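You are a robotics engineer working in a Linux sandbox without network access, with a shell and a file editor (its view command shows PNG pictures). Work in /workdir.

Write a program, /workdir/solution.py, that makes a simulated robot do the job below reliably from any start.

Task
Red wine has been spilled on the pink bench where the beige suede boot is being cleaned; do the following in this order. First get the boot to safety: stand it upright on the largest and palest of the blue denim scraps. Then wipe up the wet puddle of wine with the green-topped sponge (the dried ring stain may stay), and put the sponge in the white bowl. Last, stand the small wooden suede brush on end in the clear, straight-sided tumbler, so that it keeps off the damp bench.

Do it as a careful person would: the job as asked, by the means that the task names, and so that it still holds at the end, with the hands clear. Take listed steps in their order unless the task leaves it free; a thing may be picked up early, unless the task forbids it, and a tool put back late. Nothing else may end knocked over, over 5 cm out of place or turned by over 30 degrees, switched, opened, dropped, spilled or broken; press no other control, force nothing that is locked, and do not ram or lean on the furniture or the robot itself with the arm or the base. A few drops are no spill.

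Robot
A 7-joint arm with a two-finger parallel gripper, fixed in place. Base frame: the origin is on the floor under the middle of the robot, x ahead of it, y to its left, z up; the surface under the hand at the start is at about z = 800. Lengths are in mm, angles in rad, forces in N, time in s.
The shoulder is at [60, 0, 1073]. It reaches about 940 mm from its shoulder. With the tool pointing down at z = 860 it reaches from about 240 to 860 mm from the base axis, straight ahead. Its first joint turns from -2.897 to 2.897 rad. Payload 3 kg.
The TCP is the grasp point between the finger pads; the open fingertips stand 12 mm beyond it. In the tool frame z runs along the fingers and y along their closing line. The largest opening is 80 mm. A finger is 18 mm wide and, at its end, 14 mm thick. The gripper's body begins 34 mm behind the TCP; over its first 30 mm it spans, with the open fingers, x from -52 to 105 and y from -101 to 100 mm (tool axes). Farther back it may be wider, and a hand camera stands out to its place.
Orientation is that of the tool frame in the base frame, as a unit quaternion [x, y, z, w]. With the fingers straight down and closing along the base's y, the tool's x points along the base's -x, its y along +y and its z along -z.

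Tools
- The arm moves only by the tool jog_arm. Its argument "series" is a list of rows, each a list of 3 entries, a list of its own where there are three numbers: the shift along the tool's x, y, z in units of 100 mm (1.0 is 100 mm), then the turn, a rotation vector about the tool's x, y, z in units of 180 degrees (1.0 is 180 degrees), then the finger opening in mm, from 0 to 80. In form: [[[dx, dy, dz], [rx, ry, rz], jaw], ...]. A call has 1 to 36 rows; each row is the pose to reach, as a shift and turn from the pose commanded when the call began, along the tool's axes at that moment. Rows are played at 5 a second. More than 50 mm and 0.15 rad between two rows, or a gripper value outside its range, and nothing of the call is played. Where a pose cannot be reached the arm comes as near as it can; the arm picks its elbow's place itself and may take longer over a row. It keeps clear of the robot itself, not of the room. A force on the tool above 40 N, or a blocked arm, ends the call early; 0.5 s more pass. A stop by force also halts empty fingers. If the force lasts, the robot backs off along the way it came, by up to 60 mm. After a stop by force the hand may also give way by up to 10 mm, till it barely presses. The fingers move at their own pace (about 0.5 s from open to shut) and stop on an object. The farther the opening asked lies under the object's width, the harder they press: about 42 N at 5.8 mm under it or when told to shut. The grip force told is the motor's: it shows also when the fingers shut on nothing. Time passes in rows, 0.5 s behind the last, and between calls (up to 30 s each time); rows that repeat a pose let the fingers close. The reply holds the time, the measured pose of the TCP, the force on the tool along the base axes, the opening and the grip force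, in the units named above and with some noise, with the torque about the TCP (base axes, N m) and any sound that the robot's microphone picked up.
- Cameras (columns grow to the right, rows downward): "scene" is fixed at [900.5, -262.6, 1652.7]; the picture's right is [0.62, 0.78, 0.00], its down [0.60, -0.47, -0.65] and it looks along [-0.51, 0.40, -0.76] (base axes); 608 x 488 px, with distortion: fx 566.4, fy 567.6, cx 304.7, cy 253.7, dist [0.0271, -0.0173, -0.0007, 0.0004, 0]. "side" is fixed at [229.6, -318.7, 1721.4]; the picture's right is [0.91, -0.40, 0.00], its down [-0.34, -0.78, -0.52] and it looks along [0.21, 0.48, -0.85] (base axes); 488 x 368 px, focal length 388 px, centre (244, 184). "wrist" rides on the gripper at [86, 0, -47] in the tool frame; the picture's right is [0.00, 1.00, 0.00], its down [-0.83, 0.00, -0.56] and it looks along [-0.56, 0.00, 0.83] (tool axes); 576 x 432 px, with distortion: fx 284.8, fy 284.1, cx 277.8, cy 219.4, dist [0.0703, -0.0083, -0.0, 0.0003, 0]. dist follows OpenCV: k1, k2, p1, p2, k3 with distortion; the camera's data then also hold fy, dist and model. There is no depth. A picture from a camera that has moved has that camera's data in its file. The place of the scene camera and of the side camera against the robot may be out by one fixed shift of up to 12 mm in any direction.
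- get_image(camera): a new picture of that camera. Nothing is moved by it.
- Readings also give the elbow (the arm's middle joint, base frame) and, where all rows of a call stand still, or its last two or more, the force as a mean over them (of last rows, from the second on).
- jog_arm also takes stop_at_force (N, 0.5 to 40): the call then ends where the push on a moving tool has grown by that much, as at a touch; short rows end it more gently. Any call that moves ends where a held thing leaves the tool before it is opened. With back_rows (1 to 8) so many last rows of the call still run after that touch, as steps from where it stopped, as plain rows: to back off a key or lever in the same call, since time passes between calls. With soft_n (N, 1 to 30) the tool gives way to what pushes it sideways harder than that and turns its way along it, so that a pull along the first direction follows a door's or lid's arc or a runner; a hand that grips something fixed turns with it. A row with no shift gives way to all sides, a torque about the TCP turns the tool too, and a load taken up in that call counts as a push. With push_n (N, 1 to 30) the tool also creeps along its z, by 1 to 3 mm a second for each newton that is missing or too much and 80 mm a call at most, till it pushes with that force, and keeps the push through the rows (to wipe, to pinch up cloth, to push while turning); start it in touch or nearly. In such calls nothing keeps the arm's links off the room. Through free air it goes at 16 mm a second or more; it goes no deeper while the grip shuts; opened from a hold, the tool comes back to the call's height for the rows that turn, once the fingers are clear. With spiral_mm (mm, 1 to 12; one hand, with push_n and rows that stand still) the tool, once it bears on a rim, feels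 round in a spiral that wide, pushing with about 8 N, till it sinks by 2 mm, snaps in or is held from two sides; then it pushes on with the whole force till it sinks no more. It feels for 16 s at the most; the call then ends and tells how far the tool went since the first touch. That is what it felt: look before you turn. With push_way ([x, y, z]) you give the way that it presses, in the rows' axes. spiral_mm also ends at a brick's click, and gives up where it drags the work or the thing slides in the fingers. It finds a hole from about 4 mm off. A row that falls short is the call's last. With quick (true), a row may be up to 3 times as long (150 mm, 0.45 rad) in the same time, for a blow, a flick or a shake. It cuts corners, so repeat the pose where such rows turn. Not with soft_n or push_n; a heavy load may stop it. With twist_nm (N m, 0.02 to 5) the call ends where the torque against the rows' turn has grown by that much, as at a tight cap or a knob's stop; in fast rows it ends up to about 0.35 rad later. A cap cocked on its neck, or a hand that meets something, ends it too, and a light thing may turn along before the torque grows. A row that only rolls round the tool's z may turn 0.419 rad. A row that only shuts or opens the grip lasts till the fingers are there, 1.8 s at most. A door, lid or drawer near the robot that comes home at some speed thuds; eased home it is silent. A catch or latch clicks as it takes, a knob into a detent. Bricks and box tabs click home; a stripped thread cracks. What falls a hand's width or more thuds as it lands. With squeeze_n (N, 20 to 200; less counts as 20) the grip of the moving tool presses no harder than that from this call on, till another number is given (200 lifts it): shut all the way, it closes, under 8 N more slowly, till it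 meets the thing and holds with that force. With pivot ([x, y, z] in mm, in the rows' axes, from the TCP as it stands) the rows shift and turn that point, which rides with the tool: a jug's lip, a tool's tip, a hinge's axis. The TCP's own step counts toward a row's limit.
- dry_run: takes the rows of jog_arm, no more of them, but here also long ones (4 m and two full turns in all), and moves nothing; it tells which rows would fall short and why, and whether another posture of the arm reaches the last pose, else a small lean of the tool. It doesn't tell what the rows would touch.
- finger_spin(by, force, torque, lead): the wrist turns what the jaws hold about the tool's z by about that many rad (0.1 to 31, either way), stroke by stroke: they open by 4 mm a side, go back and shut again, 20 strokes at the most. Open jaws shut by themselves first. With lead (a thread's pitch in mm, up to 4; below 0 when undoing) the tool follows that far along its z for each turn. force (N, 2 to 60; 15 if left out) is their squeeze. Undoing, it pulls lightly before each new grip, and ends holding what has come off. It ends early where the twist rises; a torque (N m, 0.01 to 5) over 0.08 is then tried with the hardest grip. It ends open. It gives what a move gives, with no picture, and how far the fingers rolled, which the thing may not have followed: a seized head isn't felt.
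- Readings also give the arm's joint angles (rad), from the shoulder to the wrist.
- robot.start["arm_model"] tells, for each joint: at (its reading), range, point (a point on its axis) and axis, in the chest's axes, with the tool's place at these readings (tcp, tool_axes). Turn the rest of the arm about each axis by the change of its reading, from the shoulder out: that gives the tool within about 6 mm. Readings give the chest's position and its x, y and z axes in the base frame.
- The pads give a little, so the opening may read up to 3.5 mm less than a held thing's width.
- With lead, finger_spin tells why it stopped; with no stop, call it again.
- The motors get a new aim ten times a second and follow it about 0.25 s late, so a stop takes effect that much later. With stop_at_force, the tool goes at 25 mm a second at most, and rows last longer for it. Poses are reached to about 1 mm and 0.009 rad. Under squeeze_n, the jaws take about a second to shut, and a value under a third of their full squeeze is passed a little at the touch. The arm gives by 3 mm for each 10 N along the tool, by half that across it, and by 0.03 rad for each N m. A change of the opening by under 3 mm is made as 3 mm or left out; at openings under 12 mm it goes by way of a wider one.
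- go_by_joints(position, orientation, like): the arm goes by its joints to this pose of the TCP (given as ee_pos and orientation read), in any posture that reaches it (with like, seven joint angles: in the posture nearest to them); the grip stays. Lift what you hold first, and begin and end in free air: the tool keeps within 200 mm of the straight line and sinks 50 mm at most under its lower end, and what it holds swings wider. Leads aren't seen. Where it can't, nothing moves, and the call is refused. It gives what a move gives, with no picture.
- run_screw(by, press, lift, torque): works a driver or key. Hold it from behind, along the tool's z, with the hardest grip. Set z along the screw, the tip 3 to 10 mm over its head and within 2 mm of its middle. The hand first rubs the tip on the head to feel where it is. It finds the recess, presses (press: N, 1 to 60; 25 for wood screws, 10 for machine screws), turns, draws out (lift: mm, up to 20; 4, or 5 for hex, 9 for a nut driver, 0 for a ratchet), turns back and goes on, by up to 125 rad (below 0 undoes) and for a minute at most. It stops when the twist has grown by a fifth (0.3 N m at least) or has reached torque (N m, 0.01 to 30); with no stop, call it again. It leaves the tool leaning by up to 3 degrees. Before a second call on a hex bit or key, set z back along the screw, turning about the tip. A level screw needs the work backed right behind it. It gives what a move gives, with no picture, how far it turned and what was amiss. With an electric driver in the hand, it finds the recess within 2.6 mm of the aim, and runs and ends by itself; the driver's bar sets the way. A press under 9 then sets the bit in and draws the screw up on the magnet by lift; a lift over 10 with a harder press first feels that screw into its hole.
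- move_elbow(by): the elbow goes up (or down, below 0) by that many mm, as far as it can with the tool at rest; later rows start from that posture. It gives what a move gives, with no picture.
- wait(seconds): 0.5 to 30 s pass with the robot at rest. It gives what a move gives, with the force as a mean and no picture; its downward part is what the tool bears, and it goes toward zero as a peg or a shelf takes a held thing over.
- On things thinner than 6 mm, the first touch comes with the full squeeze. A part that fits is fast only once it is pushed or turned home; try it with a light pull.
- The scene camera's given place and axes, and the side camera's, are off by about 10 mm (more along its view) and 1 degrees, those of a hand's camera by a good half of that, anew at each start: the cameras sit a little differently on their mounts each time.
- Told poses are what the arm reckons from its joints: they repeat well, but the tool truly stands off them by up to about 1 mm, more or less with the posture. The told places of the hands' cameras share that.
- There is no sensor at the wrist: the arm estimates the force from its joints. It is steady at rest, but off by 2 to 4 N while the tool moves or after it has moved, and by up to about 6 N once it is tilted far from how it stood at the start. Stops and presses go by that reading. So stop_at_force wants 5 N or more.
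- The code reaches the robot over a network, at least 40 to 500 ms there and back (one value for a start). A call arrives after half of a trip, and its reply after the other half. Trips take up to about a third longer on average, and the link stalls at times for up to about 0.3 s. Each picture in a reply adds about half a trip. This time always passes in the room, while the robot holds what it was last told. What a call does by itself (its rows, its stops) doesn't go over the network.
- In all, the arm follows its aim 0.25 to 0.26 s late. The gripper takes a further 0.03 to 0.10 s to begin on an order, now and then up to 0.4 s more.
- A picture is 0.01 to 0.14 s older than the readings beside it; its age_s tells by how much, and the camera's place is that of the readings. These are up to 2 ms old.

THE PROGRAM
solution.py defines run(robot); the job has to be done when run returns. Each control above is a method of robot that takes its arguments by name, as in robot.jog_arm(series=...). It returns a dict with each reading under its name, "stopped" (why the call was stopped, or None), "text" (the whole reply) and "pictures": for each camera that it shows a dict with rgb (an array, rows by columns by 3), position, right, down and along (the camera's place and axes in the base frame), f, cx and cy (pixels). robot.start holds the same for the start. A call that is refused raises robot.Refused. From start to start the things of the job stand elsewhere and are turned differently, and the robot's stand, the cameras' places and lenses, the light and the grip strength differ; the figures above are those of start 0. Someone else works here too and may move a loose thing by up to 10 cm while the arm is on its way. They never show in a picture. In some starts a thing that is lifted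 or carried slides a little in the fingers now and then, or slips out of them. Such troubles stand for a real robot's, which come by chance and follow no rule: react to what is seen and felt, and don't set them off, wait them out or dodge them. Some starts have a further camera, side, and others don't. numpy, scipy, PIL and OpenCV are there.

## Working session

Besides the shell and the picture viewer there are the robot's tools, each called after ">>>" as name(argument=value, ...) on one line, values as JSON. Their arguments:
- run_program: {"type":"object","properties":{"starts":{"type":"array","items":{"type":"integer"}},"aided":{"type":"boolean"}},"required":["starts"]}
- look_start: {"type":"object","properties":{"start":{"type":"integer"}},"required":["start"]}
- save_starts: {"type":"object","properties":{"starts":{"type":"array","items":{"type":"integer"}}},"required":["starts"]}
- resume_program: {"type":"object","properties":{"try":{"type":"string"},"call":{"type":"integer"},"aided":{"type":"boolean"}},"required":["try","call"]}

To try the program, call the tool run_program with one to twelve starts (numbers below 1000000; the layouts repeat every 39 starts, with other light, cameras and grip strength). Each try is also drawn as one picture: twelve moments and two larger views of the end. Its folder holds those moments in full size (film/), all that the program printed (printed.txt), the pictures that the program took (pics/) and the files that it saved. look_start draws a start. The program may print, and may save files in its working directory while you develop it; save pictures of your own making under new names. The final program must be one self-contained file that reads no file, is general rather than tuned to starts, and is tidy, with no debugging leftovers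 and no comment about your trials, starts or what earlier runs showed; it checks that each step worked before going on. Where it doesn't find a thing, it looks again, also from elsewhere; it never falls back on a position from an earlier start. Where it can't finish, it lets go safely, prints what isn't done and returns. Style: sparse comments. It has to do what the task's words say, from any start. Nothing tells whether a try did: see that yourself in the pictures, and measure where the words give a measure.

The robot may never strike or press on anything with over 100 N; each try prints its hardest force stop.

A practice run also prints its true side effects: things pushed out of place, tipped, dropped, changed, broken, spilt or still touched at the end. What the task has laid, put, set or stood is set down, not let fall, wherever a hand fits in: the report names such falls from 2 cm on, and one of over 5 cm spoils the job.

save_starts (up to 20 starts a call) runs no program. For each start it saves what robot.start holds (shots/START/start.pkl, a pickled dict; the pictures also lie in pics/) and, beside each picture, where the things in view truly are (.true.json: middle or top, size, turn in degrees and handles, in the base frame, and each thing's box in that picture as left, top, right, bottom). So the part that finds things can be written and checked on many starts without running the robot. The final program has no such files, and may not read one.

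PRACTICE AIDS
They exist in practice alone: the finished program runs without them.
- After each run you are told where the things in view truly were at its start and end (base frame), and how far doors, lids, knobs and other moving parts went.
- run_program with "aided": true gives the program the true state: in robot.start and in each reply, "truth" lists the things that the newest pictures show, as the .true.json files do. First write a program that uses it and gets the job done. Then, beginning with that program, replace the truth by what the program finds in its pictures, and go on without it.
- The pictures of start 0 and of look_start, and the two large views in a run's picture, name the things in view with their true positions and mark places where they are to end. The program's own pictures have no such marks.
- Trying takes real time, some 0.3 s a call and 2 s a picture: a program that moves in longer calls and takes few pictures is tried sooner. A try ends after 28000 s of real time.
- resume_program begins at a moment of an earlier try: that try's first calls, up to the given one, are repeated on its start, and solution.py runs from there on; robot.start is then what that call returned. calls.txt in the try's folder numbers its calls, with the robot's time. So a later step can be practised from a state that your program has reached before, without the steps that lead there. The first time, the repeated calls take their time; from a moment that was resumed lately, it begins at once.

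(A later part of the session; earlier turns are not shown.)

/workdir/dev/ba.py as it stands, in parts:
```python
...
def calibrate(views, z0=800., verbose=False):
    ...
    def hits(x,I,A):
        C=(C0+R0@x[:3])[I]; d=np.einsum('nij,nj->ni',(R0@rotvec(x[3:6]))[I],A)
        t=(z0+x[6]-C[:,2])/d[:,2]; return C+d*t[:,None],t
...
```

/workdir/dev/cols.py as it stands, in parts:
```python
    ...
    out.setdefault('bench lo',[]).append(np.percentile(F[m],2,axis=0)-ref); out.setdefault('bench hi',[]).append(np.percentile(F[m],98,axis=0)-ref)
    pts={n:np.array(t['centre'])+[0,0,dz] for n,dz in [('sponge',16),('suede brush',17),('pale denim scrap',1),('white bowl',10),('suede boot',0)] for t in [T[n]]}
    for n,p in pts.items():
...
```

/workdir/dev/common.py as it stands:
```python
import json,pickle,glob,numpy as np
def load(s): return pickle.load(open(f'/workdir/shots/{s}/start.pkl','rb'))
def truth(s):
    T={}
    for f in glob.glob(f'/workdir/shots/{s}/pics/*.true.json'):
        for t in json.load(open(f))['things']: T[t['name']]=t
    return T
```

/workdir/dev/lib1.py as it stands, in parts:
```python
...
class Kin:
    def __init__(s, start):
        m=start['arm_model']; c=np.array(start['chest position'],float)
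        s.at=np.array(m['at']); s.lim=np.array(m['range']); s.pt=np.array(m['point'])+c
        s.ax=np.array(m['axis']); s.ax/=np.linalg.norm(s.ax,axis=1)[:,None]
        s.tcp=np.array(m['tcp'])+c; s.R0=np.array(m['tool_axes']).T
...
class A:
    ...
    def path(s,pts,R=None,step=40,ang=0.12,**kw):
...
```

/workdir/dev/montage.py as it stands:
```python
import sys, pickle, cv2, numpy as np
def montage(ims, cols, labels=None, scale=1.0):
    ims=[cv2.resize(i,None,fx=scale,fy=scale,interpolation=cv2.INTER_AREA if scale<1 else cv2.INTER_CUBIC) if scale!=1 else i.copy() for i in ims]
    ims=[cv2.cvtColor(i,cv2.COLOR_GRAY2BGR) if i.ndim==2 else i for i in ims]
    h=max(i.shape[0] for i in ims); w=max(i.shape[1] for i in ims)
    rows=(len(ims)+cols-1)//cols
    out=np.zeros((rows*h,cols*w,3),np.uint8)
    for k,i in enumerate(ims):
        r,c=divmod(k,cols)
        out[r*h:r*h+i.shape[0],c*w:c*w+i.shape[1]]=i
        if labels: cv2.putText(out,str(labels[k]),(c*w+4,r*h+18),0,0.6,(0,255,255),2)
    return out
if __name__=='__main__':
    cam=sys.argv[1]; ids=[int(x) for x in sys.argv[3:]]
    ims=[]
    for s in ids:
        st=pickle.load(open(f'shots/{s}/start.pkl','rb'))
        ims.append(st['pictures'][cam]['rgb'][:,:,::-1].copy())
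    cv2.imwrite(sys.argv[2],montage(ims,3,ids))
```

```bash
mkdir -p /workdir/src && cd /workdir && cat > src/a_geometry.py <<'E'
"""Stand the boot on the pale denim, wipe up the wine, bowl the sponge, stand the brush in the tumbler."""
import itertools

import cv2
import numpy as np
from scipy import ndimage
from scipy.spatial.transform import Rotation

BENCH = 800.0
SHOULDER = np.array([60.0, 0.0])
REACH = 930.0
inv = np.linalg.inv
norm = np.linalg.norm


# ---------------------------------------------------------------- geometry

def frame(shift=(0, 0, 0), turn=(0, 0, 0)):
    T = np.eye(4)
    T[:3, :3] = cv2.Rodrigues(np.asarray(turn, float))[0]
    T[:3, 3] = shift
    return T


def on_bench(xy, yaw=0.0, height=0.0):
    return frame((xy[0], xy[1], BENCH + height), (0, 0, yaw))


def hand(place, heading, tilt=0.0):
    """Fingers down, camera looking towards heading; a positive tilt swings the fingers that way."""
    return frame(place, (0, 0, heading)) @ frame(turn=(0, np.pi - tilt, 0))


def raised(T, height):
    return frame((0, 0, height)) @ T


def apply(T, points):
    return points @ T[:3, :3].T + T[:3, 3]


def turn_between(A, B):
    return Rotation.from_matrix(A[:3, :3].T @ B[:3, :3]).as_rotvec()


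def apart(A, B):
    return norm(A[:3, 3] - B[:3, 3]), norm(turn_between(A, B))


def wrap(angle):
    return (angle + np.pi) % (2 * np.pi) - np.pi


def heading_of(T):
    return np.arctan2(-T[0, 1], T[1, 1])


def unit(angle):
    return np.array([np.cos(angle), np.sin(angle)])


def bearing(xy):
    return np.arctan2(xy[1] - SHOULDER[1], xy[0] - SHOULDER[0])


def radius(xy):
    return norm(np.asarray(xy)[..., :2] - SHOULDER, axis=-1)


def lattice(*axes):
    return np.stack(np.meshgrid(*axes, indexing="ij"), -1).astype(float)


def box_distance(points, centre, half, rounding=0.0):
    d = np.abs(points - centre) - (np.asarray(half) - rounding)
    return norm(np.maximum(d, 0), axis=-1) + np.minimum(d.max(-1), 0) - rounding


def gradient(distance, points):
    g = np.stack([distance(points + e) - distance(points - e) for e in np.eye(3) * 0.7], -1)
    return g / np.maximum(norm(g, axis=-1, keepdims=True), 1e-6)


class Solid:
    """A shape given by its signed distance, with points on its skin in convex pieces."""
    flat = False

    def __init__(self, distance, low, high, step=6.0, piece=1000.0):
        self.distance = distance
        self.centre = (np.array(low) + high) / 2
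        self.span = norm(np.array(high) - low) / 2
        points = lattice(*[np.arange(a - step / 2, b + step, step) for a, b in zip(low, high)]).reshape(-1, 3)
        points = points[np.abs(distance(points)) < 0.6 * step]
        for _ in range(2):
            points = points - gradient(distance, points) * distance(points)[:, None]
        self.points = points
        cells = np.floor((points[:, ::2] - np.array(low)[::2] + 1) / piece)
        self.pieces = [points[(np.abs(points[:, ::2] - np.array(low)[::2] + 1 - (cell + 0.5) * piece)
                               < piece / 2 + step).all(1)] for cell in np.unique(np.maximum(cells, 0), axis=0)]

    def graze(self, origins, rays):
        """Where each ray passes deepest through the shape, or nearest to it."""
        t = np.einsum("ij,ij->i", self.centre - origins, rays)
        for width in (self.span, self.span / 10):
            ts = t[:, None] + np.linspace(-width, width, 21)
            d = self.distance(origins[:, None] + ts[..., None] * rays[:, None])
            t = ts[np.arange(len(t)), d.argmin(1)]
        return origins + t[:, None] * rays


class Flat:
    """A level rectangle with rounded corners, or a disc."""
    flat = True

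    def __init__(self, half, rounding, height):
        self.half, self.rounding, self.height = np.array(half, float), rounding, height
        self.centre, self.span = np.array([0, 0, height]), norm(half)
        ring = unit(np.linspace(0.01, 2 * np.pi, 48)).T
        outline = ring * rounding + np.sign(ring) * (self.half - rounding)
        self.points = np.c_[outline, np.full(len(ring), height)]
        self.pieces = [self.points]

    def distance(self, points):
        return box_distance(points[..., :2], 0, self.half, self.rounding)

    def graze(self, origins, rays):
        return origins + rays * ((self.height - origins[:, 2]) / np.minimum(rays[:, 2], -1e-3))[:, None]


def block(low, high, rounding, step=5.0):
    centre, half = (np.array(low) + high) / 2, (np.array(high) - low) / 2
    return Solid(lambda p: box_distance(p, centre, half, rounding), low, high, step)


def turned(foot, top, height):
    def distance(p):
        r = foot + (top - foot) * np.sqrt(np.clip(p[..., 2] / height, 0, 1))
        return np.maximum(norm(p[..., :2], axis=-1) - r, np.abs(p[..., 2] - height / 2) - height / 2)
    return Solid(distance, (-top, -top, 0), (top, top, height), 8.0)


# The boot's level sections, toe towards +x: height, back, front, half width, taper to the back.
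BOOT_SECTIONS = np.array([
    [0, 15, 112, 38, 0], [10, 0, 120, 44, 0], [25, -18, 116, 44, 0], [40, -40, 104, 43, 0],
    [55, -108, 82, 38, 0.2], [70, -116, 52, 38, 0.1], [85, -119, 28, 37, 0.1], [100, -119, 14, 35, 0],
    [120, -116, 2, 34, 0], [140, -112, -5, 36, 0], [160, -111, -6, 39, 0], [175, -113, -3, 41, 0],
    [186, -113, -3, 41, 0]])


def boot_shape():
    corner, step = np.array([-160.0, -84.0, -39.0]), 2.0
    grid = lattice(np.arange(161), np.arange(85), np.arange(134)) * step + corner
    x, y, z = np.moveaxis(grid, -1, 0)
    back, front, half, taper = (np.interp(z, BOOT_SECTIONS[:, 0], column) for column in BOOT_SECTIONS.T[1:])
    along = np.clip((2 * x - back - front) / (front - back), -1.5, 1.5)
    inside = np.abs(along) ** 2.2 + np.abs(y / (half * (1 + taper * along))) ** 2.2 < 1
    inside |= box_distance(grid, (-84, 0, 20), (23, 22, 45), 10) < 0
    inside &= (z > 0) & (z < BOOT_SECTIONS[-1, 0])
    field = np.where(inside, 0.5 - ndimage.distance_transform_edt(inside),
                     ndimage.distance_transform_edt(~inside) - 0.5)
    field = ndimage.gaussian_filter(field * step, 0.8)

    def distance(p):
        index = (p - corner) / step
        within = np.clip(index, 0, np.array(field.shape) - 1)
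        near = ndimage.map_coordinates(field, np.moveaxis(within, -1, 0), order=1)
        return near + 0.8 * step * norm(index - within, axis=-1)
    return Solid(distance, (-120, -45, 0), (120, 45, 188), 8.0, 30.0)


def hand_boxes(jaw):
    """Low and high corners, in the tool frame: four boxes for the fingers, then the rest of the hand."""
    w = jaw / 2
    return np.array([
        [[-9, w, -12], [9, w + 14, 12]], [[-9, -w - 14, -12], [9, -w, 12]],
        [[-11, w, -36], [11, w + 26, -12]], [[-11, -w - 26, -36], [11, -w, -12]],
        [[-22, -102, -70], [22, 102, -34]], [[-32, -102, -126], [32, 102, -70]],
        [[-54, -16, -104], [-20, 16, -60]], [[72, -17, -76], [110, 17, -34]], [[30, -8, -105], [80, 8, -58]],
        [[-46, -46, -290], [46, 46, -100]], [[-32, -92, -150], [32, 0, -100]]], float)


def corners(boxes):
    return np.stack([boxes[:, pick, range(3)] for pick in itertools.product((0, 1), repeat=3)], 1)


E
cat > src/b_vision.py <<'E'
# ---------------------------------------------------------------- pictures

def disc(size):
    return cv2.getStructuringElement(cv2.MORPH_ELLIPSE, (2 * size + 1, 2 * size + 1))


def grown(mask, size):
    return cv2.dilate(mask.astype(np.uint8), disc(size)) > 0


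def shrunk(mask, size):
    return cv2.erode(mask.astype(np.uint8), disc(size)) > 0


def patched(mask):
    return ndimage.binary_fill_holes(shrunk(grown(mask, 2), 2))


def blobs(mask):
    labels, count = ndimage.label(mask)
    sizes = np.bincount(labels.ravel(), minlength=count + 1)[1:]
    return [labels == k + 1 for k in np.argsort(-sizes)[:8]]


class Grid:
    """A square map of the bench."""

    def __init__(self, centre, half, step):
        self.step, self.size = step, int(2 * half / step) + 1
        self.corner = np.array(centre[:2], float) - half

    def places(self, mask):
        return np.argwhere(mask)[:, ::-1] * self.step + self.corner

    def within_reach(self):
        return radius(self.places(np.ones((self.size, self.size)))).reshape(self.size, self.size) < REACH


class View:
    """An undistorted picture with its colours taken relative to the bench's pink."""

    def __init__(self, picture, tool=None, jaw=0.0, pink=(0.39, 0.15, 4.95)):
        self.K = np.array([[picture["f"], 0, picture["cx"]],
                           [0, picture.get("fy", picture["f"]), picture["cy"]], [0, 0, 1]], float)
        u, _, vt = np.linalg.svd(np.array([picture[axis] for axis in ("right", "down", "along")], float).T)
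        self.told = frame(picture["position"])
        self.told[:3, :3] = u @ vt
        self.pose, self.tool, self.jaw = self.told, tool, jaw
        lens = np.array(picture.get("dist", np.zeros(5)), float)
        rgb = cv2.undistort(np.ascontiguousarray(picture["rgb"]), self.K, lens)
        self.grey = cv2.cvtColor(rgb, cv2.COLOR_RGB2GRAY)
        self.framed = cv2.undistort(np.full_like(self.grey, 255), self.K, lens) == 255
        self.framed = shrunk(np.pad(self.framed[1:-1, 1:-1], 1), 2)
        self.open = self.seen = self.framed

        logs = np.log(cv2.GaussianBlur(rgb.astype(np.float32), (0, 0), 0.9) + 4)
        tones = np.stack([logs[..., 0] - logs[..., 1], logs[..., 1] - logs[..., 2], logs.mean(-1)], -1)
        red, yellow, light = np.moveaxis(tones, -1, 0)
        pinkish = (np.abs(red - 0.42) < 0.2) & (np.abs(yellow - 0.13) < 0.21) & (red > yellow + 0.1) & (light > 4.2)
        self.pink = np.median(tones[pinkish], 0) if pinkish.mean() > 0.04 else np.array(pink)
        self.tones = (tones - self.pink).astype(np.float32)
        red, yellow, light = np.moveaxis(self.tones, -1, 0)
        bench = (np.abs(red - 0.02) < 0.14) & (np.abs(yellow) < 0.14) & (light > -1.0)
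        tan = (yellow > 0.16) & (red > -0.42) & (red < 0.35)
        lining = (red < -0.18) & (red > -0.45) & (yellow > 0.04) & (light < 0.1)
        wine = (red > 0.2) & (red < 0.62) & (np.abs(yellow + 0.03) < 0.13) & (light < -0.25)
        powder = (red < 0) & (yellow > 0.35 * red - 0.03) & (yellow < 0.1) & (light > -0.7)
        cloth = (red < -0.3) & (yellow < -0.05) & (light > -1.5)
        self.colours = {
            "bench": bench, "wine": wine, "wood": patched(tan), "suede": patched(tan | lining),
            "blue": patched((red + yellow < -0.62) & (yellow < -0.15)),
            "green": patched((red < -0.5) & (yellow > -0.03)),
            "white": patched((np.abs(red + 0.36) < 0.12) & (np.abs(yellow + 0.09) < 0.11) & (light > -0.75)),
            "level": bench | wine | powder | cloth, "black": light < -1.3}
        self.lines = np.minimum(cv2.morphologyEx(np.ascontiguousarray(light), cv2.MORPH_BLACKHAT, disc(6)), 0.45)

    def settle(self, mount, outline, slack):
        """Correct the camera's place; leave out the fingers and all that lies beyond the bench."""
        self.pose = self.told @ mount
        fingers = corners(hand_boxes(self.jaw)[:4] + np.array([[-slack], [slack]]))
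        self.open = self.seen = self.framed & ~self.shadow(fingers, self.tool)
        if outline is not None:
            v, u = np.indices(self.grey.shape)
            rays = np.stack([u, v, np.ones_like(u)], -1) @ (self.pose[:3, :3] @ inv(self.K)).T
            eye = self.pose[:3, 3]
            for a, b in zip(outline, np.roll(outline, -1, 0)):
                self.seen = self.seen & (rays @ np.cross(np.r_[a, BENCH] - eye, np.r_[b, BENCH] - eye) < 0)

    def project(self, points):
        p = apply(inv(self.pose), points)
        return np.clip((p @ self.K.T)[..., :2] / np.maximum(p[..., 2:], 5), -4000, 4000)

    def rays(self, pixels):
        rays = np.c_[pixels, np.ones(len(pixels))] @ (self.pose[:3, :3] @ inv(self.K)).T
        return rays / norm(rays, axis=1, keepdims=True)

    def shadow(self, pieces, T):
        """The pixels covered by convex pieces at pose T."""
        mask = np.zeros_like(self.grey)
        for piece in pieces:
            points = apply(T, piece)
            points = points[apply(inv(self.pose), points)[:, 2] > 10]
            if len(points) > 2:
                hull = cv2.convexHull(np.round(self.project(points) * 8).astype(np.int32))
                cv2.fillConvexPoly(mask, hull, 1, cv2.LINE_8, 3)
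        return mask > 0

    def pixels_per_mm(self, point):
        return self.K[0, 0] / max(apply(inv(self.pose), point)[2], 30)

    def from_above(self, image, grid, height=0.0):
        plane = np.array([[grid.step, 0, grid.corner[0]], [0, grid.step, grid.corner[1]],
                          [0, 0, BENCH + height], [0, 0, 1]])
        H = self.K @ inv(self.pose)[:3] @ plane
        warped = cv2.warpPerspective(image.astype(np.float32), H, (grid.size, grid.size),
                                     flags=cv2.INTER_LINEAR | cv2.WARP_INVERSE_MAP)
        index = np.arange(grid.size)
        return warped * (H[2, 0] * index[None] + H[2, 1] * index[:, None] + H[2, 2] > 20)


def tally(sights, colour, grid, height=0.0):
    """For each cell, in how many pictures it shows the colour and in how many it shows at all."""
    hits = sum(view.from_above(view.colours[colour] & seen, grid, height) for view, seen in sights)
    return hits, sum(view.from_above(seen, grid, height) for view, seen in sights)


def bench_outline(views):
    grid = Grid((300, 0), 1300, 6.0)
    hits, looks = tally([(view, view.open) for view in views], "bench", grid)
    found = blobs(shrunk((hits > 0.5) & (hits > 0.5 * looks), 2))
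    if not found:
        return None
    hull = cv2.convexHull(grid.places(grown(found[0], 2)).astype(np.float32))
    return cv2.approxPolyDP(hull, 6.0, True)[:, 0].astype(float)


def calibrate(views):
    """The hand camera's error on its mount, from marks on the bench seen in several pictures."""
    sift, marks = cv2.SIFT_create(contrastThreshold=0.012), []
    for view in views:
        eye, along = view.pose[:3, 3], view.pose[:3, 2]
        grid = Grid(eye + along * min((BENCH - eye[2]) / along[2], 600), 480, 1.5)
        level = shrunk(shrunk(grown(view.colours["level"], 2), 2) & view.seen, 5)
        image = view.from_above(view.grey, grid).astype(np.uint8)
        keys = sift.detect(image, (view.from_above(level, grid) > 0.9).astype(np.uint8))
        keys = list({key.pt: key for key in keys}.values())
        for key in keys:
            key.angle = 0
        keys, looks = sift.compute(image, keys)
        if len(keys) > 5:
            places = np.c_[cv2.KeyPoint_convert(keys) * grid.step + grid.corner, np.full(len(keys), BENCH)]
            marks.append((view.told, places, apply(inv(view.pose), places), looks))
    pairs = []
    for (A, p, a, d), (B, q, b, e) in itertools.combinations(marks, 2):
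        near = (norm(p[:, None] - q[None], axis=2) < 50).astype(np.uint8)
        pairs += [(A, B, a[m[0].queryIdx], b[m[0].trainIdx]) for m in cv2.BFMatcher().knnMatch(d, e, 2, near)
                  if len(m) == 2 and m[0].distance < min(0.75 * m[1].distance, 280)]
    if len(pairs) < 40:
        return np.eye(4), 0
    A, B, a, b = map(np.array, zip(*pairs))
    pixel = np.hypot(a[:, 2], b[:, 2])[:, None] / views[0].K[0, 0]

    def gaps(x):
        ends = []
        for told, ray in ((A, a), (B, b)):
            T = told @ frame(x[:3], x[3:6])
            ray = np.einsum("nij,nj->ni", T[:, :3, :3], ray)
            ends.append(T[:, :2, 3] + ray[:, :2] * ((BENCH + 1 + x[6] - T[:, 2, 3]) / ray[:, 2])[:, None])
        return (ends[0] - ends[1]) / pixel

    sigma, x = np.array([5, 5, 5, 0.01, 0.01, 0.01, 0.4]), np.zeros(7)
    for scale in np.geomspace(10, 0.8, 20):
        r = gaps(x)
        J = np.stack([(gaps(x + 0.01 * e) - r) / 0.01 for e in np.diag(sigma)], -1).reshape(-1, 7)
        w = np.repeat(0.5 / (1 + (norm(r, axis=1) / scale) ** 2) ** 2, 2)
        x = x - sigma * np.linalg.solve(J.T * w @ J + np.eye(7), J.T * w @ r.ravel() + x / sigma)
    return frame(x[:3], x[3:6]), int((norm(gaps(x), axis=1) < 1.2).sum())


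# ---------------------------------------------------------------- things

class Thing:
    """A loose thing: its whole body, and the part of it that shows in one colour."""

    def __init__(self, name, colour, body, face=None, yaws=12, sweep=np.pi):
        self.name, self.colour, self.body, self.face = name, colour, body, face or body
        self.yaws = np.arange(yaws) * sweep / yaws
        self.pose = None
        self.missed = False

    @property
    def place(self):
        return apply(self.pose, self.body.centre)

    def fit(self, sights, T, pivot=None, sigma=(40, 40, 0, 0, 0, 0.5)):
        """Shift and turn the pose, about the pivot, till the face's outline meets the colour's edge."""
        origins, rays, weights, inset = [], [], [], []
        for view, seen in sights:
            mask, zoom = view.colours[self.colour], view.pixels_per_mm(apply(T, self.face.centre))
            near = ndimage.maximum_filter(view.shadow(self.face.pieces, T), int(40 * zoom) + 5)
            pixels = np.argwhere(mask & ~shrunk(mask, 1) & shrunk(seen, 2) & near)[:, ::-1]
            pixels = pixels[np.random.default_rng(0).permutation(len(pixels))[:300 // min(len(sights), 4)]]
            rays.append(view.rays(pixels))
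            origins += [view.pose[:3, 3]] * len(pixels)
            weights += [0.2 / (0.5 + zoom ** -2)] * len(pixels)
            inset += [0.5 / zoom] * len(pixels)
        if len(origins) < 15:
            return T
        origins, rays, sigma = np.array(origins), np.vstack(rays), np.array(sigma, float)
        pivot = frame(apply(T, self.face.centre)) if pivot is None else pivot
        x, pose = np.zeros(6), T
        for scale in np.geomspace(16, 2, 12):
            points = self.face.graze(apply(inv(pose), origins), rays @ pose[:3, :3])
            r = self.face.distance(points) + inset
            local = inv(pivot) @ pose
            normals = gradient(self.face.distance, points) @ local[:3, :3].T
            J = -np.c_[normals, np.cross(apply(local, points), normals)] * sigma
            w = np.array(weights) / (1 + (r / scale) ** 2) ** 2
            x -= np.linalg.solve(J.T * w @ J + np.eye(6), J.T * w @ r + x)
            pose = pivot @ frame((x * sigma)[:3], (x * sigma)[3:]) @ inv(pivot) @ T
        return pose

    def shown(self, view, seen, T):
        """The share of the thing that a picture would show at this pose."""
        u, v = np.round(view.project(apply(T, self.face.points * 0.9 + self.face.centre * 0.1))).astype(int).T
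        return seen[np.clip(v, 0, seen.shape[0] - 1), np.clip(u, 0, seen.shape[1] - 1)].mean()

    def match(self, sights, T):
        """Near 1 where the colour fills the outline and ends there."""
        filled = area = spilt = band = 0
        for view, seen in sights:
            mask, shadow = view.colours[self.colour], view.shadow(self.face.pieces, T)
            size = int(np.clip(3 * view.pixels_per_mm(apply(T, self.face.centre)), 1, 8))
            inner = shrunk(shadow, size) & seen
            outer = grown(shadow, 3 * size) & ~grown(shadow, size) & seen
            filled, area = filled + (mask & inner).sum(), area + inner.sum()
            spilt, band = spilt + (mask & outer).sum(), band + outer.sum()
        return filled / max(area, 150) - spilt / max(band, 1)

    def search(self, sights, grid, rest=np.eye(4)):
        """The pose on the bench, and its match, that best explains the pictures."""
        heights = apply(rest, self.face.points)[:, 2]
        levels = heights[:1] if self.face.flat else np.linspace(heights.min(), heights.max(), 9)[1::2]
        planes = []
        for level in levels:
            hits, looks = tally(sights, self.colour, grid, level)
            planes.append(cv2.GaussianBlur((2 * hits - looks) / np.maximum(looks, 1), (0, 0), 1))
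        count = int((self.face.span + 12) / grid.step)
        axis = np.arange(-count, count + 1) * grid.step
        scores = []
        for yaw in self.yaws:
            score = area = 0
            for level, plane in zip(levels, planes):
                cells = lattice(axis, axis, [level])[:, :, 0].swapaxes(0, 1)
                d = self.face.distance(apply(inv(frame(turn=(0, 0, yaw)) @ rest), cells))
                kernel = (d < 0) - 1.0 * self.face.flat * ((d > 2) & (d < 10))
                score = score + cv2.filter2D(plane, -1, kernel.astype(np.float32), borderType=cv2.BORDER_CONSTANT)
                area += np.abs(kernel).sum()
            scores.append(score / area)
        scores, best = np.array(scores) * grid.within_reach(), (None, 0.0)
        for _ in range(4):
            k, row, column = np.unravel_index(scores.argmax(), scores.shape)
            if scores[k, row, column] < 0.25 or best[1] > 0.9:
                break
            T = self.fit(sights, on_bench(grid.corner + grid.step * np.array([column, row]), self.yaws[k]) @ rest)
            best = max(best, (T, self.match(sights, T)), key=lambda found: found[1])
            alike = np.abs(wrap(self.yaws - self.yaws[k])) < 0.8
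            scores[alike, max(row - 8, 0):row + 9, max(column - 8, 0):column + 9] = 0
        return best


class Tumbler(Thing):
    """Clear glass shows only by the dark line of its rim."""
    RIM, HEIGHT = 34.5, 109.0

    def __init__(self):
        super().__init__("tumbler", None, turned(36, 36, 110), Flat((self.RIM + 4,) * 2, self.RIM + 4, self.HEIGHT))

    def rings(self, sights, grid):
        count = int((self.RIM + 10) / grid.step)
        r = norm(lattice(*[np.arange(-count, count + 1) * grid.step] * 2), axis=-1)
        inner, ring, outer = (np.exp(-0.5 * ((r - self.RIM - d) / 1.3) ** 2).astype(np.float32) for d in (-6, 0, 6))
        kernel = ring / ring.sum() - 0.5 * inner / inner.sum() - 0.5 * outer / outer.sum()
        dark = sum(view.from_above(view.lines * seen, grid, self.HEIGHT) for view, seen in sights)
        looks = sum(view.from_above(seen, grid, self.HEIGHT) for view, seen in sights)
        dark = cv2.filter2D(np.sqrt(dark / np.maximum(looks, 1)), -1, kernel, borderType=cv2.BORDER_CONSTANT)
        share = cv2.filter2D(np.minimum(looks, 1), -1, ring / ring.sum(), borderType=cv2.BORDER_CONSTANT)
        return 4 * dark / np.maximum(share, 0.7)

    def fit(self, sights, T):
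        grid = Grid(T[:2, 3], 56, 0.5)
        score = self.rings(sights, grid)[92:-92, 92:-92]
        return on_bench(grid.places(np.pad(score == score.max(), 92))[0])

    def match(self, sights, T):
        score = self.rings(sights, Grid(T[:2, 3], 50, 1.0))
        return float(score[50, 50])

    def search(self, sights, grid, rest=None):
        grid = Grid(grid.corner + grid.step * (grid.size - 1) / 2, grid.step * (grid.size - 1) / 2, 1.5)
        score = self.rings(sights, grid) * grid.within_reach()
        T = self.fit(sights, on_bench(grid.places(score == score.max())[0]))
        return T, self.match(sights, T)


def find_scrap(sights):
    """The largest and palest piece of denim."""
    grid = Grid(SHOULDER, REACH + 200, 3.0)
    hits, looks = tally(sights, "blue", grid, 2)
    light = sum(view.from_above(view.tones[..., 2] * (view.colours["blue"] & seen), grid, 2) for view, seen in sights)
    pieces = [piece for piece in blobs(shrunk((hits > 0.5) & (hits > 0.4 * looks), 2)) if piece.sum() > 600]
    if not pieces:
        return None
    piece = max(pieces, key=lambda piece: np.log(piece.sum()) + light[piece].sum() / hits[piece].sum())
    centre, size, angle = cv2.minAreaRect(grid.places(grown(piece, 2)).astype(np.float32))
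    half = np.sort(size)[::-1] / 2
    scrap = Thing("pale denim scrap", "blue", Flat(half, 6, 2))
    scrap.pose = scrap.fit(sights, on_bench(centre, np.radians(angle + 90 * (size[0] < size[1]))))
    return scrap if radius(centre) < REACH else None


def find_puddle(sights):
    """The places of the largest solid patch of wine; a dried ring is too thin to count."""
    grid = Grid(SHOULDER, REACH, 2.0)
    hits, looks = tally(sights, "wine", grid)
    wet = shrunk(grown((hits > 0.5) & (hits > 0.3 * looks), 1), 1)
    cores = blobs(shrunk(wet, 7) & grid.within_reach())
    if not cores:
        return None
    return grid.places(ndimage.binary_fill_holes(ndimage.binary_propagation(cores[0], mask=wet)))


def find_clutter(sights):
    """Points in whatever else stands on the bench: no picture shows the bench through them."""
    grid = Grid(SHOULDER, REACH + 150, 8.0)
    standing, points = True, [np.zeros((0, 3))]
    for height in range(10, 260, 15):
        hits, looks = tally(sights, "level", grid, height)
        standing = standing & (hits < 0.25 * looks) & (looks > 0.9)
        if height == 10:
            standing = grown(shrunk(standing, 2), 2)
        places = grid.places(standing)
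        points.append(np.c_[places, np.full(len(places), BENCH + height)])
    return np.vstack(points)


E
cat > dev/off1.py <<'E'
import sys,pickle,time,glob
sys.path.insert(0,'/workdir/dev')
exec(open('/workdir/src/a_geometry.py').read()+open('/workdir/src/b_vision.py').read())
from montage import montage
from common import truth
np.set_printoptions(precision=1,suppress=True,linewidth=200)
def tool(p):
    T=frame(p['ee'][0]); T[:3,:3]=p['ee'][1]; return T
t=time.time()
boot=Thing('suede boot','suede',boot_shape(),yaws=24,sweep=2*np.pi)
sponge=Thing('sponge','green',block((-44,-31,0),(44,31,32),4),Flat((44,30.5),8,29.5))
bowl=Thing('white bowl','white',turned(35,75,61),Flat((74,74),74,60),yaws=1)
brush=Thing('suede brush','wood',block((-60,-20,0),(60,20,33),3),block((-60,-20,15),(60,20,33),4))
tumbler=Tumbler(); tumbler.name='tumbler'
things=[boot,sponge,bowl,brush,tumbler]
def sights(V,skip):
    out=[]
    for v in V:
        s=v.seen
        for o in things[:4]:
            if o is not skip and o.pose is not None and skip is not tumbler: s=s&~grown(v.shadow(o.body.pieces,o.pose),3)
        out.append((v,s))
    return out
if __name__=='__main__':
  print('init',time.time()-t); ims=[]
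  for d in sys.argv[1:]:
    L=[p for p in pickle.load(open(d+'/log.pkl','rb')) if p['cam']=='wrist']; T=truth(int(d.split('start')[1])%39)
    t=time.time(); V=[View(p,tool(p),p['w']) for p in L]
    for v in V: v.settle(np.eye(4),None,12)
    o=bench_outline(V)
    for v in V: v.settle(np.eye(4),o,12)
    M,n=calibrate(V); print(d,n,M[:3,3],np.degrees(Rotation.from_matrix(M[:3,:3]).as_rotvec())*10,'%.1fs'%(time.time()-t))
    for v in V: v.settle(M,None,3)
    o=bench_outline(V)
    for v in V: v.settle(M,o,3)
    for th in things: th.pose=None
    for th in things:
        t=time.time(); th.pose,m=th.search(sights(V,th),Grid(SHOULDER,REACH,5.0)); tr=T[th.name]
        print('  ',th.name,'%.2f'%m,None if th.pose is None else (th.pose[:2,3]-tr['centre'][:2],round(np.degrees(wrap(heading_of(th.pose)-np.radians(tr.get('yaw',0)))),1)),'%.1fs'%(time.time()-t))
    t=time.time(); S=sights(V,None); sc=find_scrap(S); print('   scrap',sc.pose[:2,3]-T['pale denim scrap']['centre'][:2],sc.face.half*2,sc.match(S,sc.pose)); P=find_puddle(S); C=find_clutter(S); print('   puddle',P.mean(0),len(P)*4,'clutter',len(C),'%.1fs'%(time.time()-t))
    g=Grid((450,200),800,3.0); im=np.stack([sum(v.from_above(v.grey*v.open,g) for v in V)/np.maximum(sum(v.from_above(v.open,g) for v in V),1e-3)]*3,-1).astype(np.uint8)
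    px=lambda p:np.round((p[...,:2]-g.corner)/g.step).astype(np.int32)
    for c in C: cv2.circle(im,tuple(px(c)),1,tuple(int(x) for x in cv2.applyColorMap(np.uint8([[min(255,(c[2]-800)*1.5)]]),cv2.COLORMAP_JET)[0,0]),-1)
    cv2.polylines(im,[px(o)],True,(0,255,255))
    for th in things+[sc]: cv2.polylines(im,[cv2.convexHull(px(apply(th.pose,th.body.points)))],True,(0,255,0))
    im[px(P)[:,1],px(P)[:,0]]=(255,0,255); ims.append(im)
  cv2.imwrite('/workdir/view/m.png',montage(ims,4,scale=0.85))
E
python3 dev/off1.py runs/004_start*
```

```text
init 0.6343069076538086
runs/004_start0 728 [0.9 1.6 0.4] [ 1.8 -1.8  3.1] 1.0s
   suede boot 0.81 (array([0.5, 0.2]), np.float64(-1.1)) 1.1s
   sponge 0.99 (array([ 0.1, -1.3]), np.float64(154.1)) 0.1s
   white bowl 1.00 (array([ 0.5, -1.8]), np.float64(-94.0)) 0.0s
   suede brush 0.99 (array([1., 0.]), np.float64(-0.3)) 0.3s
   tumbler 1.82 (array([ 0.5, -0.5]), np.float64(-108.0)) 0.2s
   scrap [-1.1  1.5] [183.3 145.6] 0.9309830320320458
   puddle [453.2 149.7] 6436 clutter 3969 0.3s
runs/004_start14 83 [0.7 2.8 7.3] [ 1.6 -6.3 -7.8] 1.0s
   suede boot 0.83 (array([ 1.7, -0.8]), np.float64(-2.1)) 1.2s
   sponge 0.97 (array([ 1.1, -1.8]), np.float64(101.3)) 0.1s
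   white bowl 1.00 (array([ 1.3, -1. ]), np.float64(-54.0)) 0.1s
   suede brush 0.98 (array([-0.6, -0.5]), np.float64(179.5)) 0.3s
   tumbler 1.63 (array([1.5, 0.5]), np.float64(57.0)) 0.2s
   scrap [-1.6 -0. ] [184.1 144.8] 0.949620179237117
   puddle [249.  460.9] 6376 clutter 7401 0.3s
runs/004_start7 174 [ 3.9  3.3 -7.6] [-3.7 -3.6  2.3] 1.0s
   suede boot 0.85 (array([1.7, 0.5]), np.float64(-2.1)) 1.1s
   sponge 0.99 (array([-0.1, -0.5]), np.float64(153.2)) 0.1s
   white bowl 0.99 (array([ 1.3, -0.9]), np.float64(-53.0)) 0.1s
   suede brush 0.97 (array([-0.7,  1.4]), np.float64(-179.8)) 0.3s
   tumbler 1.34 (array([0.5, 0.5]), np.float64(136.0)) 0.2s
   scrap [0.2 0.4] [183.2 146. ] 0.9376986517819946
   puddle [284.5 426.7] 6232 clutter 7856 0.3s
runs/004_start9 431 [ 8.2 -2.4 -5.1] [-0.3 -1.5 -5.7] 1.3s
   suede boot 0.83 (array([-0.6,  3.2]), np.float64(2.4)) 1.4s
   sponge 1.00 (array([-1.6,  0.7]), np.float64(130.5)) 0.1s
   white bowl 1.00 (array([-3. , -0.2]), np.float64(46.0)) 0.1s
   suede brush 0.98 (array([1.4, 1. ]), np.float64(179.6)) 0.4s
   tumbler 1.56 (array([-0.5,  0. ]), np.float64(-148.0)) 0.3s
   scrap [ 0.2 -0.7] [185.1 144.8] 0.942791500574989
   puddle [ 354.4 -212.6] 6208 clutter 5632 0.4s
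```

View /workdir/view/m.png

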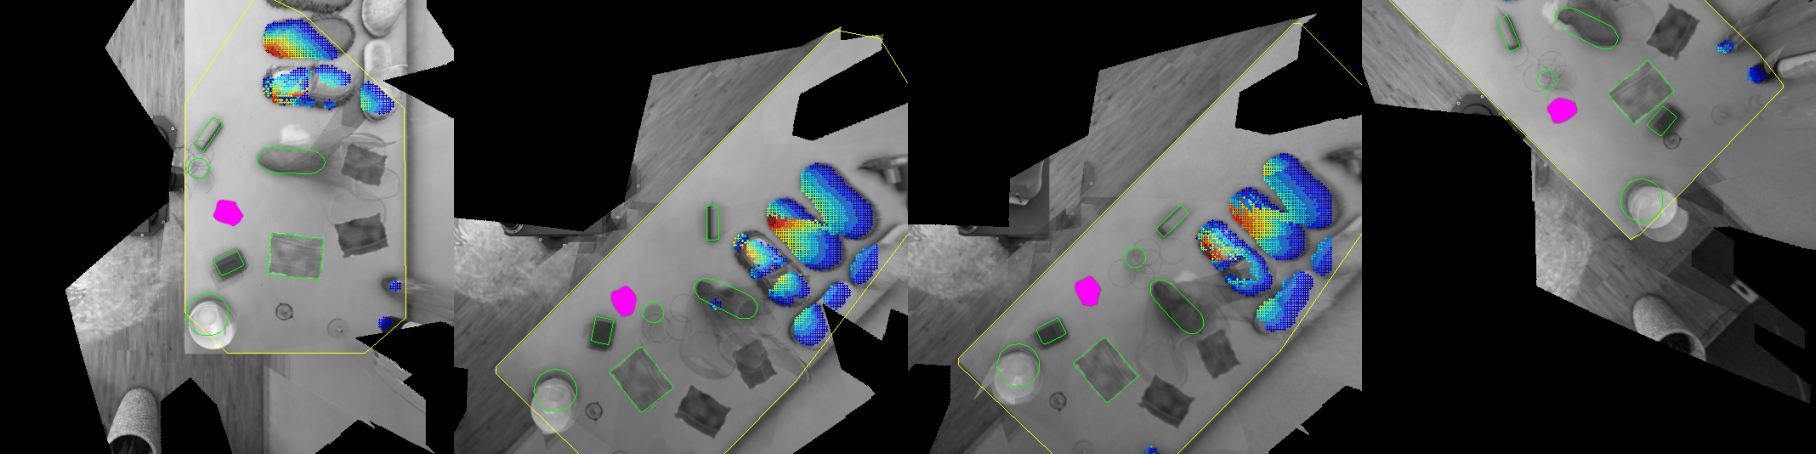

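```bash
cd /workdir && ls . src dev runs && cat src/a_geometry.py
```

```text
.:
dev
pics
runs
shots
solution.py
src
start0
view

dev:
ba.py
cal.py
cols.py
common.py
hull.npy
hull.py
kin.py
lib0.py
lib1.py
montage.py
mpics.py
off1.py
t1.py

runs:
003_start0
004_start0
004_start14
004_start7
004_start9
005_start0
006_start0
007_start0
008_start0

src:
a_geometry.py
b_vision.py
"""Stand the boot on the pale denim, wipe up the wine, bowl the sponge, stand the brush in the tumbler."""
import itertools

import cv2
import numpy as np
from scipy import ndimage
from scipy.spatial.transform import Rotation

BENCH = 800.0
SHOULDER = np.array([60.0, 0.0])
REACH = 930.0
inv = np.linalg.inv
norm = np.linalg.norm


# ---------------------------------------------------------------- geometry

def frame(shift=(0, 0, 0), turn=(0, 0, 0)):
    T = np.eye(4)
    T[:3, :3] = cv2.Rodrigues(np.asarray(turn, float))[0]
    T[:3, 3] = shift
    return T


def on_bench(xy, yaw=0.0, height=0.0):
    return frame((xy[0], xy[1], BENCH + height), (0, 0, yaw))


def hand(place, heading, tilt=0.0):
    """Fingers down, camera looking towards heading; a positive tilt swings the fingers that way."""
    return frame(place, (0, 0, heading)) @ frame(turn=(0, np.pi - tilt, 0))


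def raised(T, height):
    return frame((0, 0, height)) @ T


def apply(T, points):
    return points @ T[:3, :3].T + T[:3, 3]


def turn_between(A, B):
    return Rotation.from_matrix(A[:3, :3].T @ B[:3, :3]).as_rotvec()


def apart(A, B):
    return norm(A[:3, 3] - B[:3, 3]), norm(turn_between(A, B))


def wrap(angle):
    return (angle + np.pi) % (2 * np.pi) - np.pi


def heading_of(T):
    return np.arctan2(-T[0, 1], T[1, 1])


def unit(angle):
    return np.array([np.cos(angle), np.sin(angle)])


def bearing(xy):
    return np.arctan2(xy[1] - SHOULDER[1], xy[0] - SHOULDER[0])


def radius(xy):
    return norm(np.asarray(xy)[..., :2] - SHOULDER, axis=-1)


def lattice(*axes):
    return np.stack(np.meshgrid(*axes, indexing="ij"), -1).astype(float)


def box_distance(points, centre, half, rounding=0.0):
    d = np.abs(points - centre) - (np.asarray(half) - rounding)
    return norm(np.maximum(d, 0), axis=-1) + np.minimum(d.max(-1), 0) - rounding


def gradient(distance, points):
    g = np.stack([distance(points + e) - distance(points - e) for e in np.eye(3) * 0.7], -1)
    return g / np.maximum(norm(g, axis=-1, keepdims=True), 1e-6)


class Solid:
    """A shape given by its signed distance, with points on its skin in convex pieces."""
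    flat = False

    def __init__(self, distance, low, high, step=6.0, piece=1000.0):
        self.distance = distance
        self.centre = (np.array(low) + high) / 2
        self.span = norm(np.array(high) - low) / 2
        points = lattice(*[np.arange(a - step / 2, b + step, step) for a, b in zip(low, high)]).reshape(-1, 3)
        points = points[np.abs(distance(points)) < 0.6 * step]
        for _ in range(2):
            points = points - gradient(distance, points) * distance(points)[:, None]
        self.points = points
        cells = np.floor((points[:, ::2] - np.array(low)[::2] + 1) / piece)
        self.pieces = [points[(np.abs(points[:, ::2] - np.array(low)[::2] + 1 - (cell + 0.5) * piece)
                               < piece / 2 + step).all(1)] for cell in np.unique(np.maximum(cells, 0), axis=0)]

    def graze(self, origins, rays):
        """Where each ray passes deepest through the shape, or nearest to it."""
        t = np.einsum("ij,ij->i", self.centre - origins, rays)
        for width in (self.span, self.span / 10):
            ts = t[:, None] + np.linspace(-width, width, 21)
            d = self.distance(origins[:, None] + ts[..., None] * rays[:, None])
            t = ts[np.arange(len(t)), d.argmin(1)]
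        return origins + t[:, None] * rays


class Flat:
    """A level rectangle with rounded corners, or a disc."""
    flat = True

    def __init__(self, half, rounding, height):
        self.half, self.rounding, self.height = np.array(half, float), rounding, height
        self.centre, self.span = np.array([0, 0, height]), norm(half)
        ring = unit(np.linspace(0.01, 2 * np.pi, 48)).T
        outline = ring * rounding + np.sign(ring) * (self.half - rounding)
        self.points = np.c_[outline, np.full(len(ring), height)]
        self.pieces = [self.points]

    def distance(self, points):
        return box_distance(points[..., :2], 0, self.half, self.rounding)

    def graze(self, origins, rays):
        return origins + rays * ((self.height - origins[:, 2]) / np.minimum(rays[:, 2], -1e-3))[:, None]


def block(low, high, rounding, step=5.0):
    centre, half = (np.array(low) + high) / 2, (np.array(high) - low) / 2
    return Solid(lambda p: box_distance(p, centre, half, rounding), low, high, step)


def turned(foot, top, height):
    def distance(p):
        r = foot + (top - foot) * np.sqrt(np.clip(p[..., 2] / height, 0, 1))
        return np.maximum(norm(p[..., :2], axis=-1) - r, np.abs(p[..., 2] - height / 2) - height / 2)
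    return Solid(distance, (-top, -top, 0), (top, top, height), 8.0)


# The boot's level sections, toe towards +x: height, back, front, half width, taper to the back.
BOOT_SECTIONS = np.array([
    [0, 15, 112, 38, 0], [10, 0, 120, 44, 0], [25, -18, 116, 44, 0], [40, -40, 104, 43, 0],
    [55, -108, 82, 38, 0.2], [70, -116, 52, 38, 0.1], [85, -119, 28, 37, 0.1], [100, -119, 14, 35, 0],
    [120, -116, 2, 34, 0], [140, -112, -5, 36, 0], [160, -111, -6, 39, 0], [175, -113, -3, 41, 0],
    [186, -113, -3, 41, 0]])


def boot_shape():
    corner, step = np.array([-160.0, -84.0, -39.0]), 2.0
    grid = lattice(np.arange(161), np.arange(85), np.arange(134)) * step + corner
    x, y, z = np.moveaxis(grid, -1, 0)
    back, front, half, taper = (np.interp(z, BOOT_SECTIONS[:, 0], column) for column in BOOT_SECTIONS.T[1:])
    along = np.clip((2 * x - back - front) / (front - back), -1.5, 1.5)
    inside = np.abs(along) ** 2.2 + np.abs(y / (half * (1 + taper * along))) ** 2.2 < 1
    inside |= box_distance(grid, (-84, 0, 20), (23, 22, 45), 10) < 0
    inside &= (z > 0) & (z < BOOT_SECTIONS[-1, 0])
    field = np.where(inside, 0.5 - ndimage.distance_transform_edt(inside),
                     ndimage.distance_transform_edt(~inside) - 0.5)
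    field = ndimage.gaussian_filter(field * step, 0.8)

    def distance(p):
        index = (p - corner) / step
        within = np.clip(index, 0, np.array(field.shape) - 1)
        near = ndimage.map_coordinates(field, np.moveaxis(within, -1, 0), order=1)
        return near + 0.8 * step * norm(index - within, axis=-1)
    return Solid(distance, (-120, -45, 0), (120, 45, 188), 8.0, 30.0)


def hand_boxes(jaw):
    """Low and high corners, in the tool frame: four boxes for the fingers, then the rest of the hand."""
    w = jaw / 2
    return np.array([
        [[-9, w, -12], [9, w + 14, 12]], [[-9, -w - 14, -12], [9, -w, 12]],
        [[-11, w, -36], [11, w + 26, -12]], [[-11, -w - 26, -36], [11, -w, -12]],
        [[-22, -102, -70], [22, 102, -34]], [[-32, -102, -126], [32, 102, -70]],
        [[-54, -16, -104], [-20, 16, -60]], [[72, -17, -76], [110, 17, -34]], [[30, -8, -105], [80, 8, -58]],
        [[-46, -46, -290], [46, 46, -100]], [[-32, -92, -150], [32, 0, -100]]], float)


def corners(boxes):
    return np.stack([boxes[:, pick, range(3)] for pick in itertools.product((0, 1), repeat=3)], 1)
```

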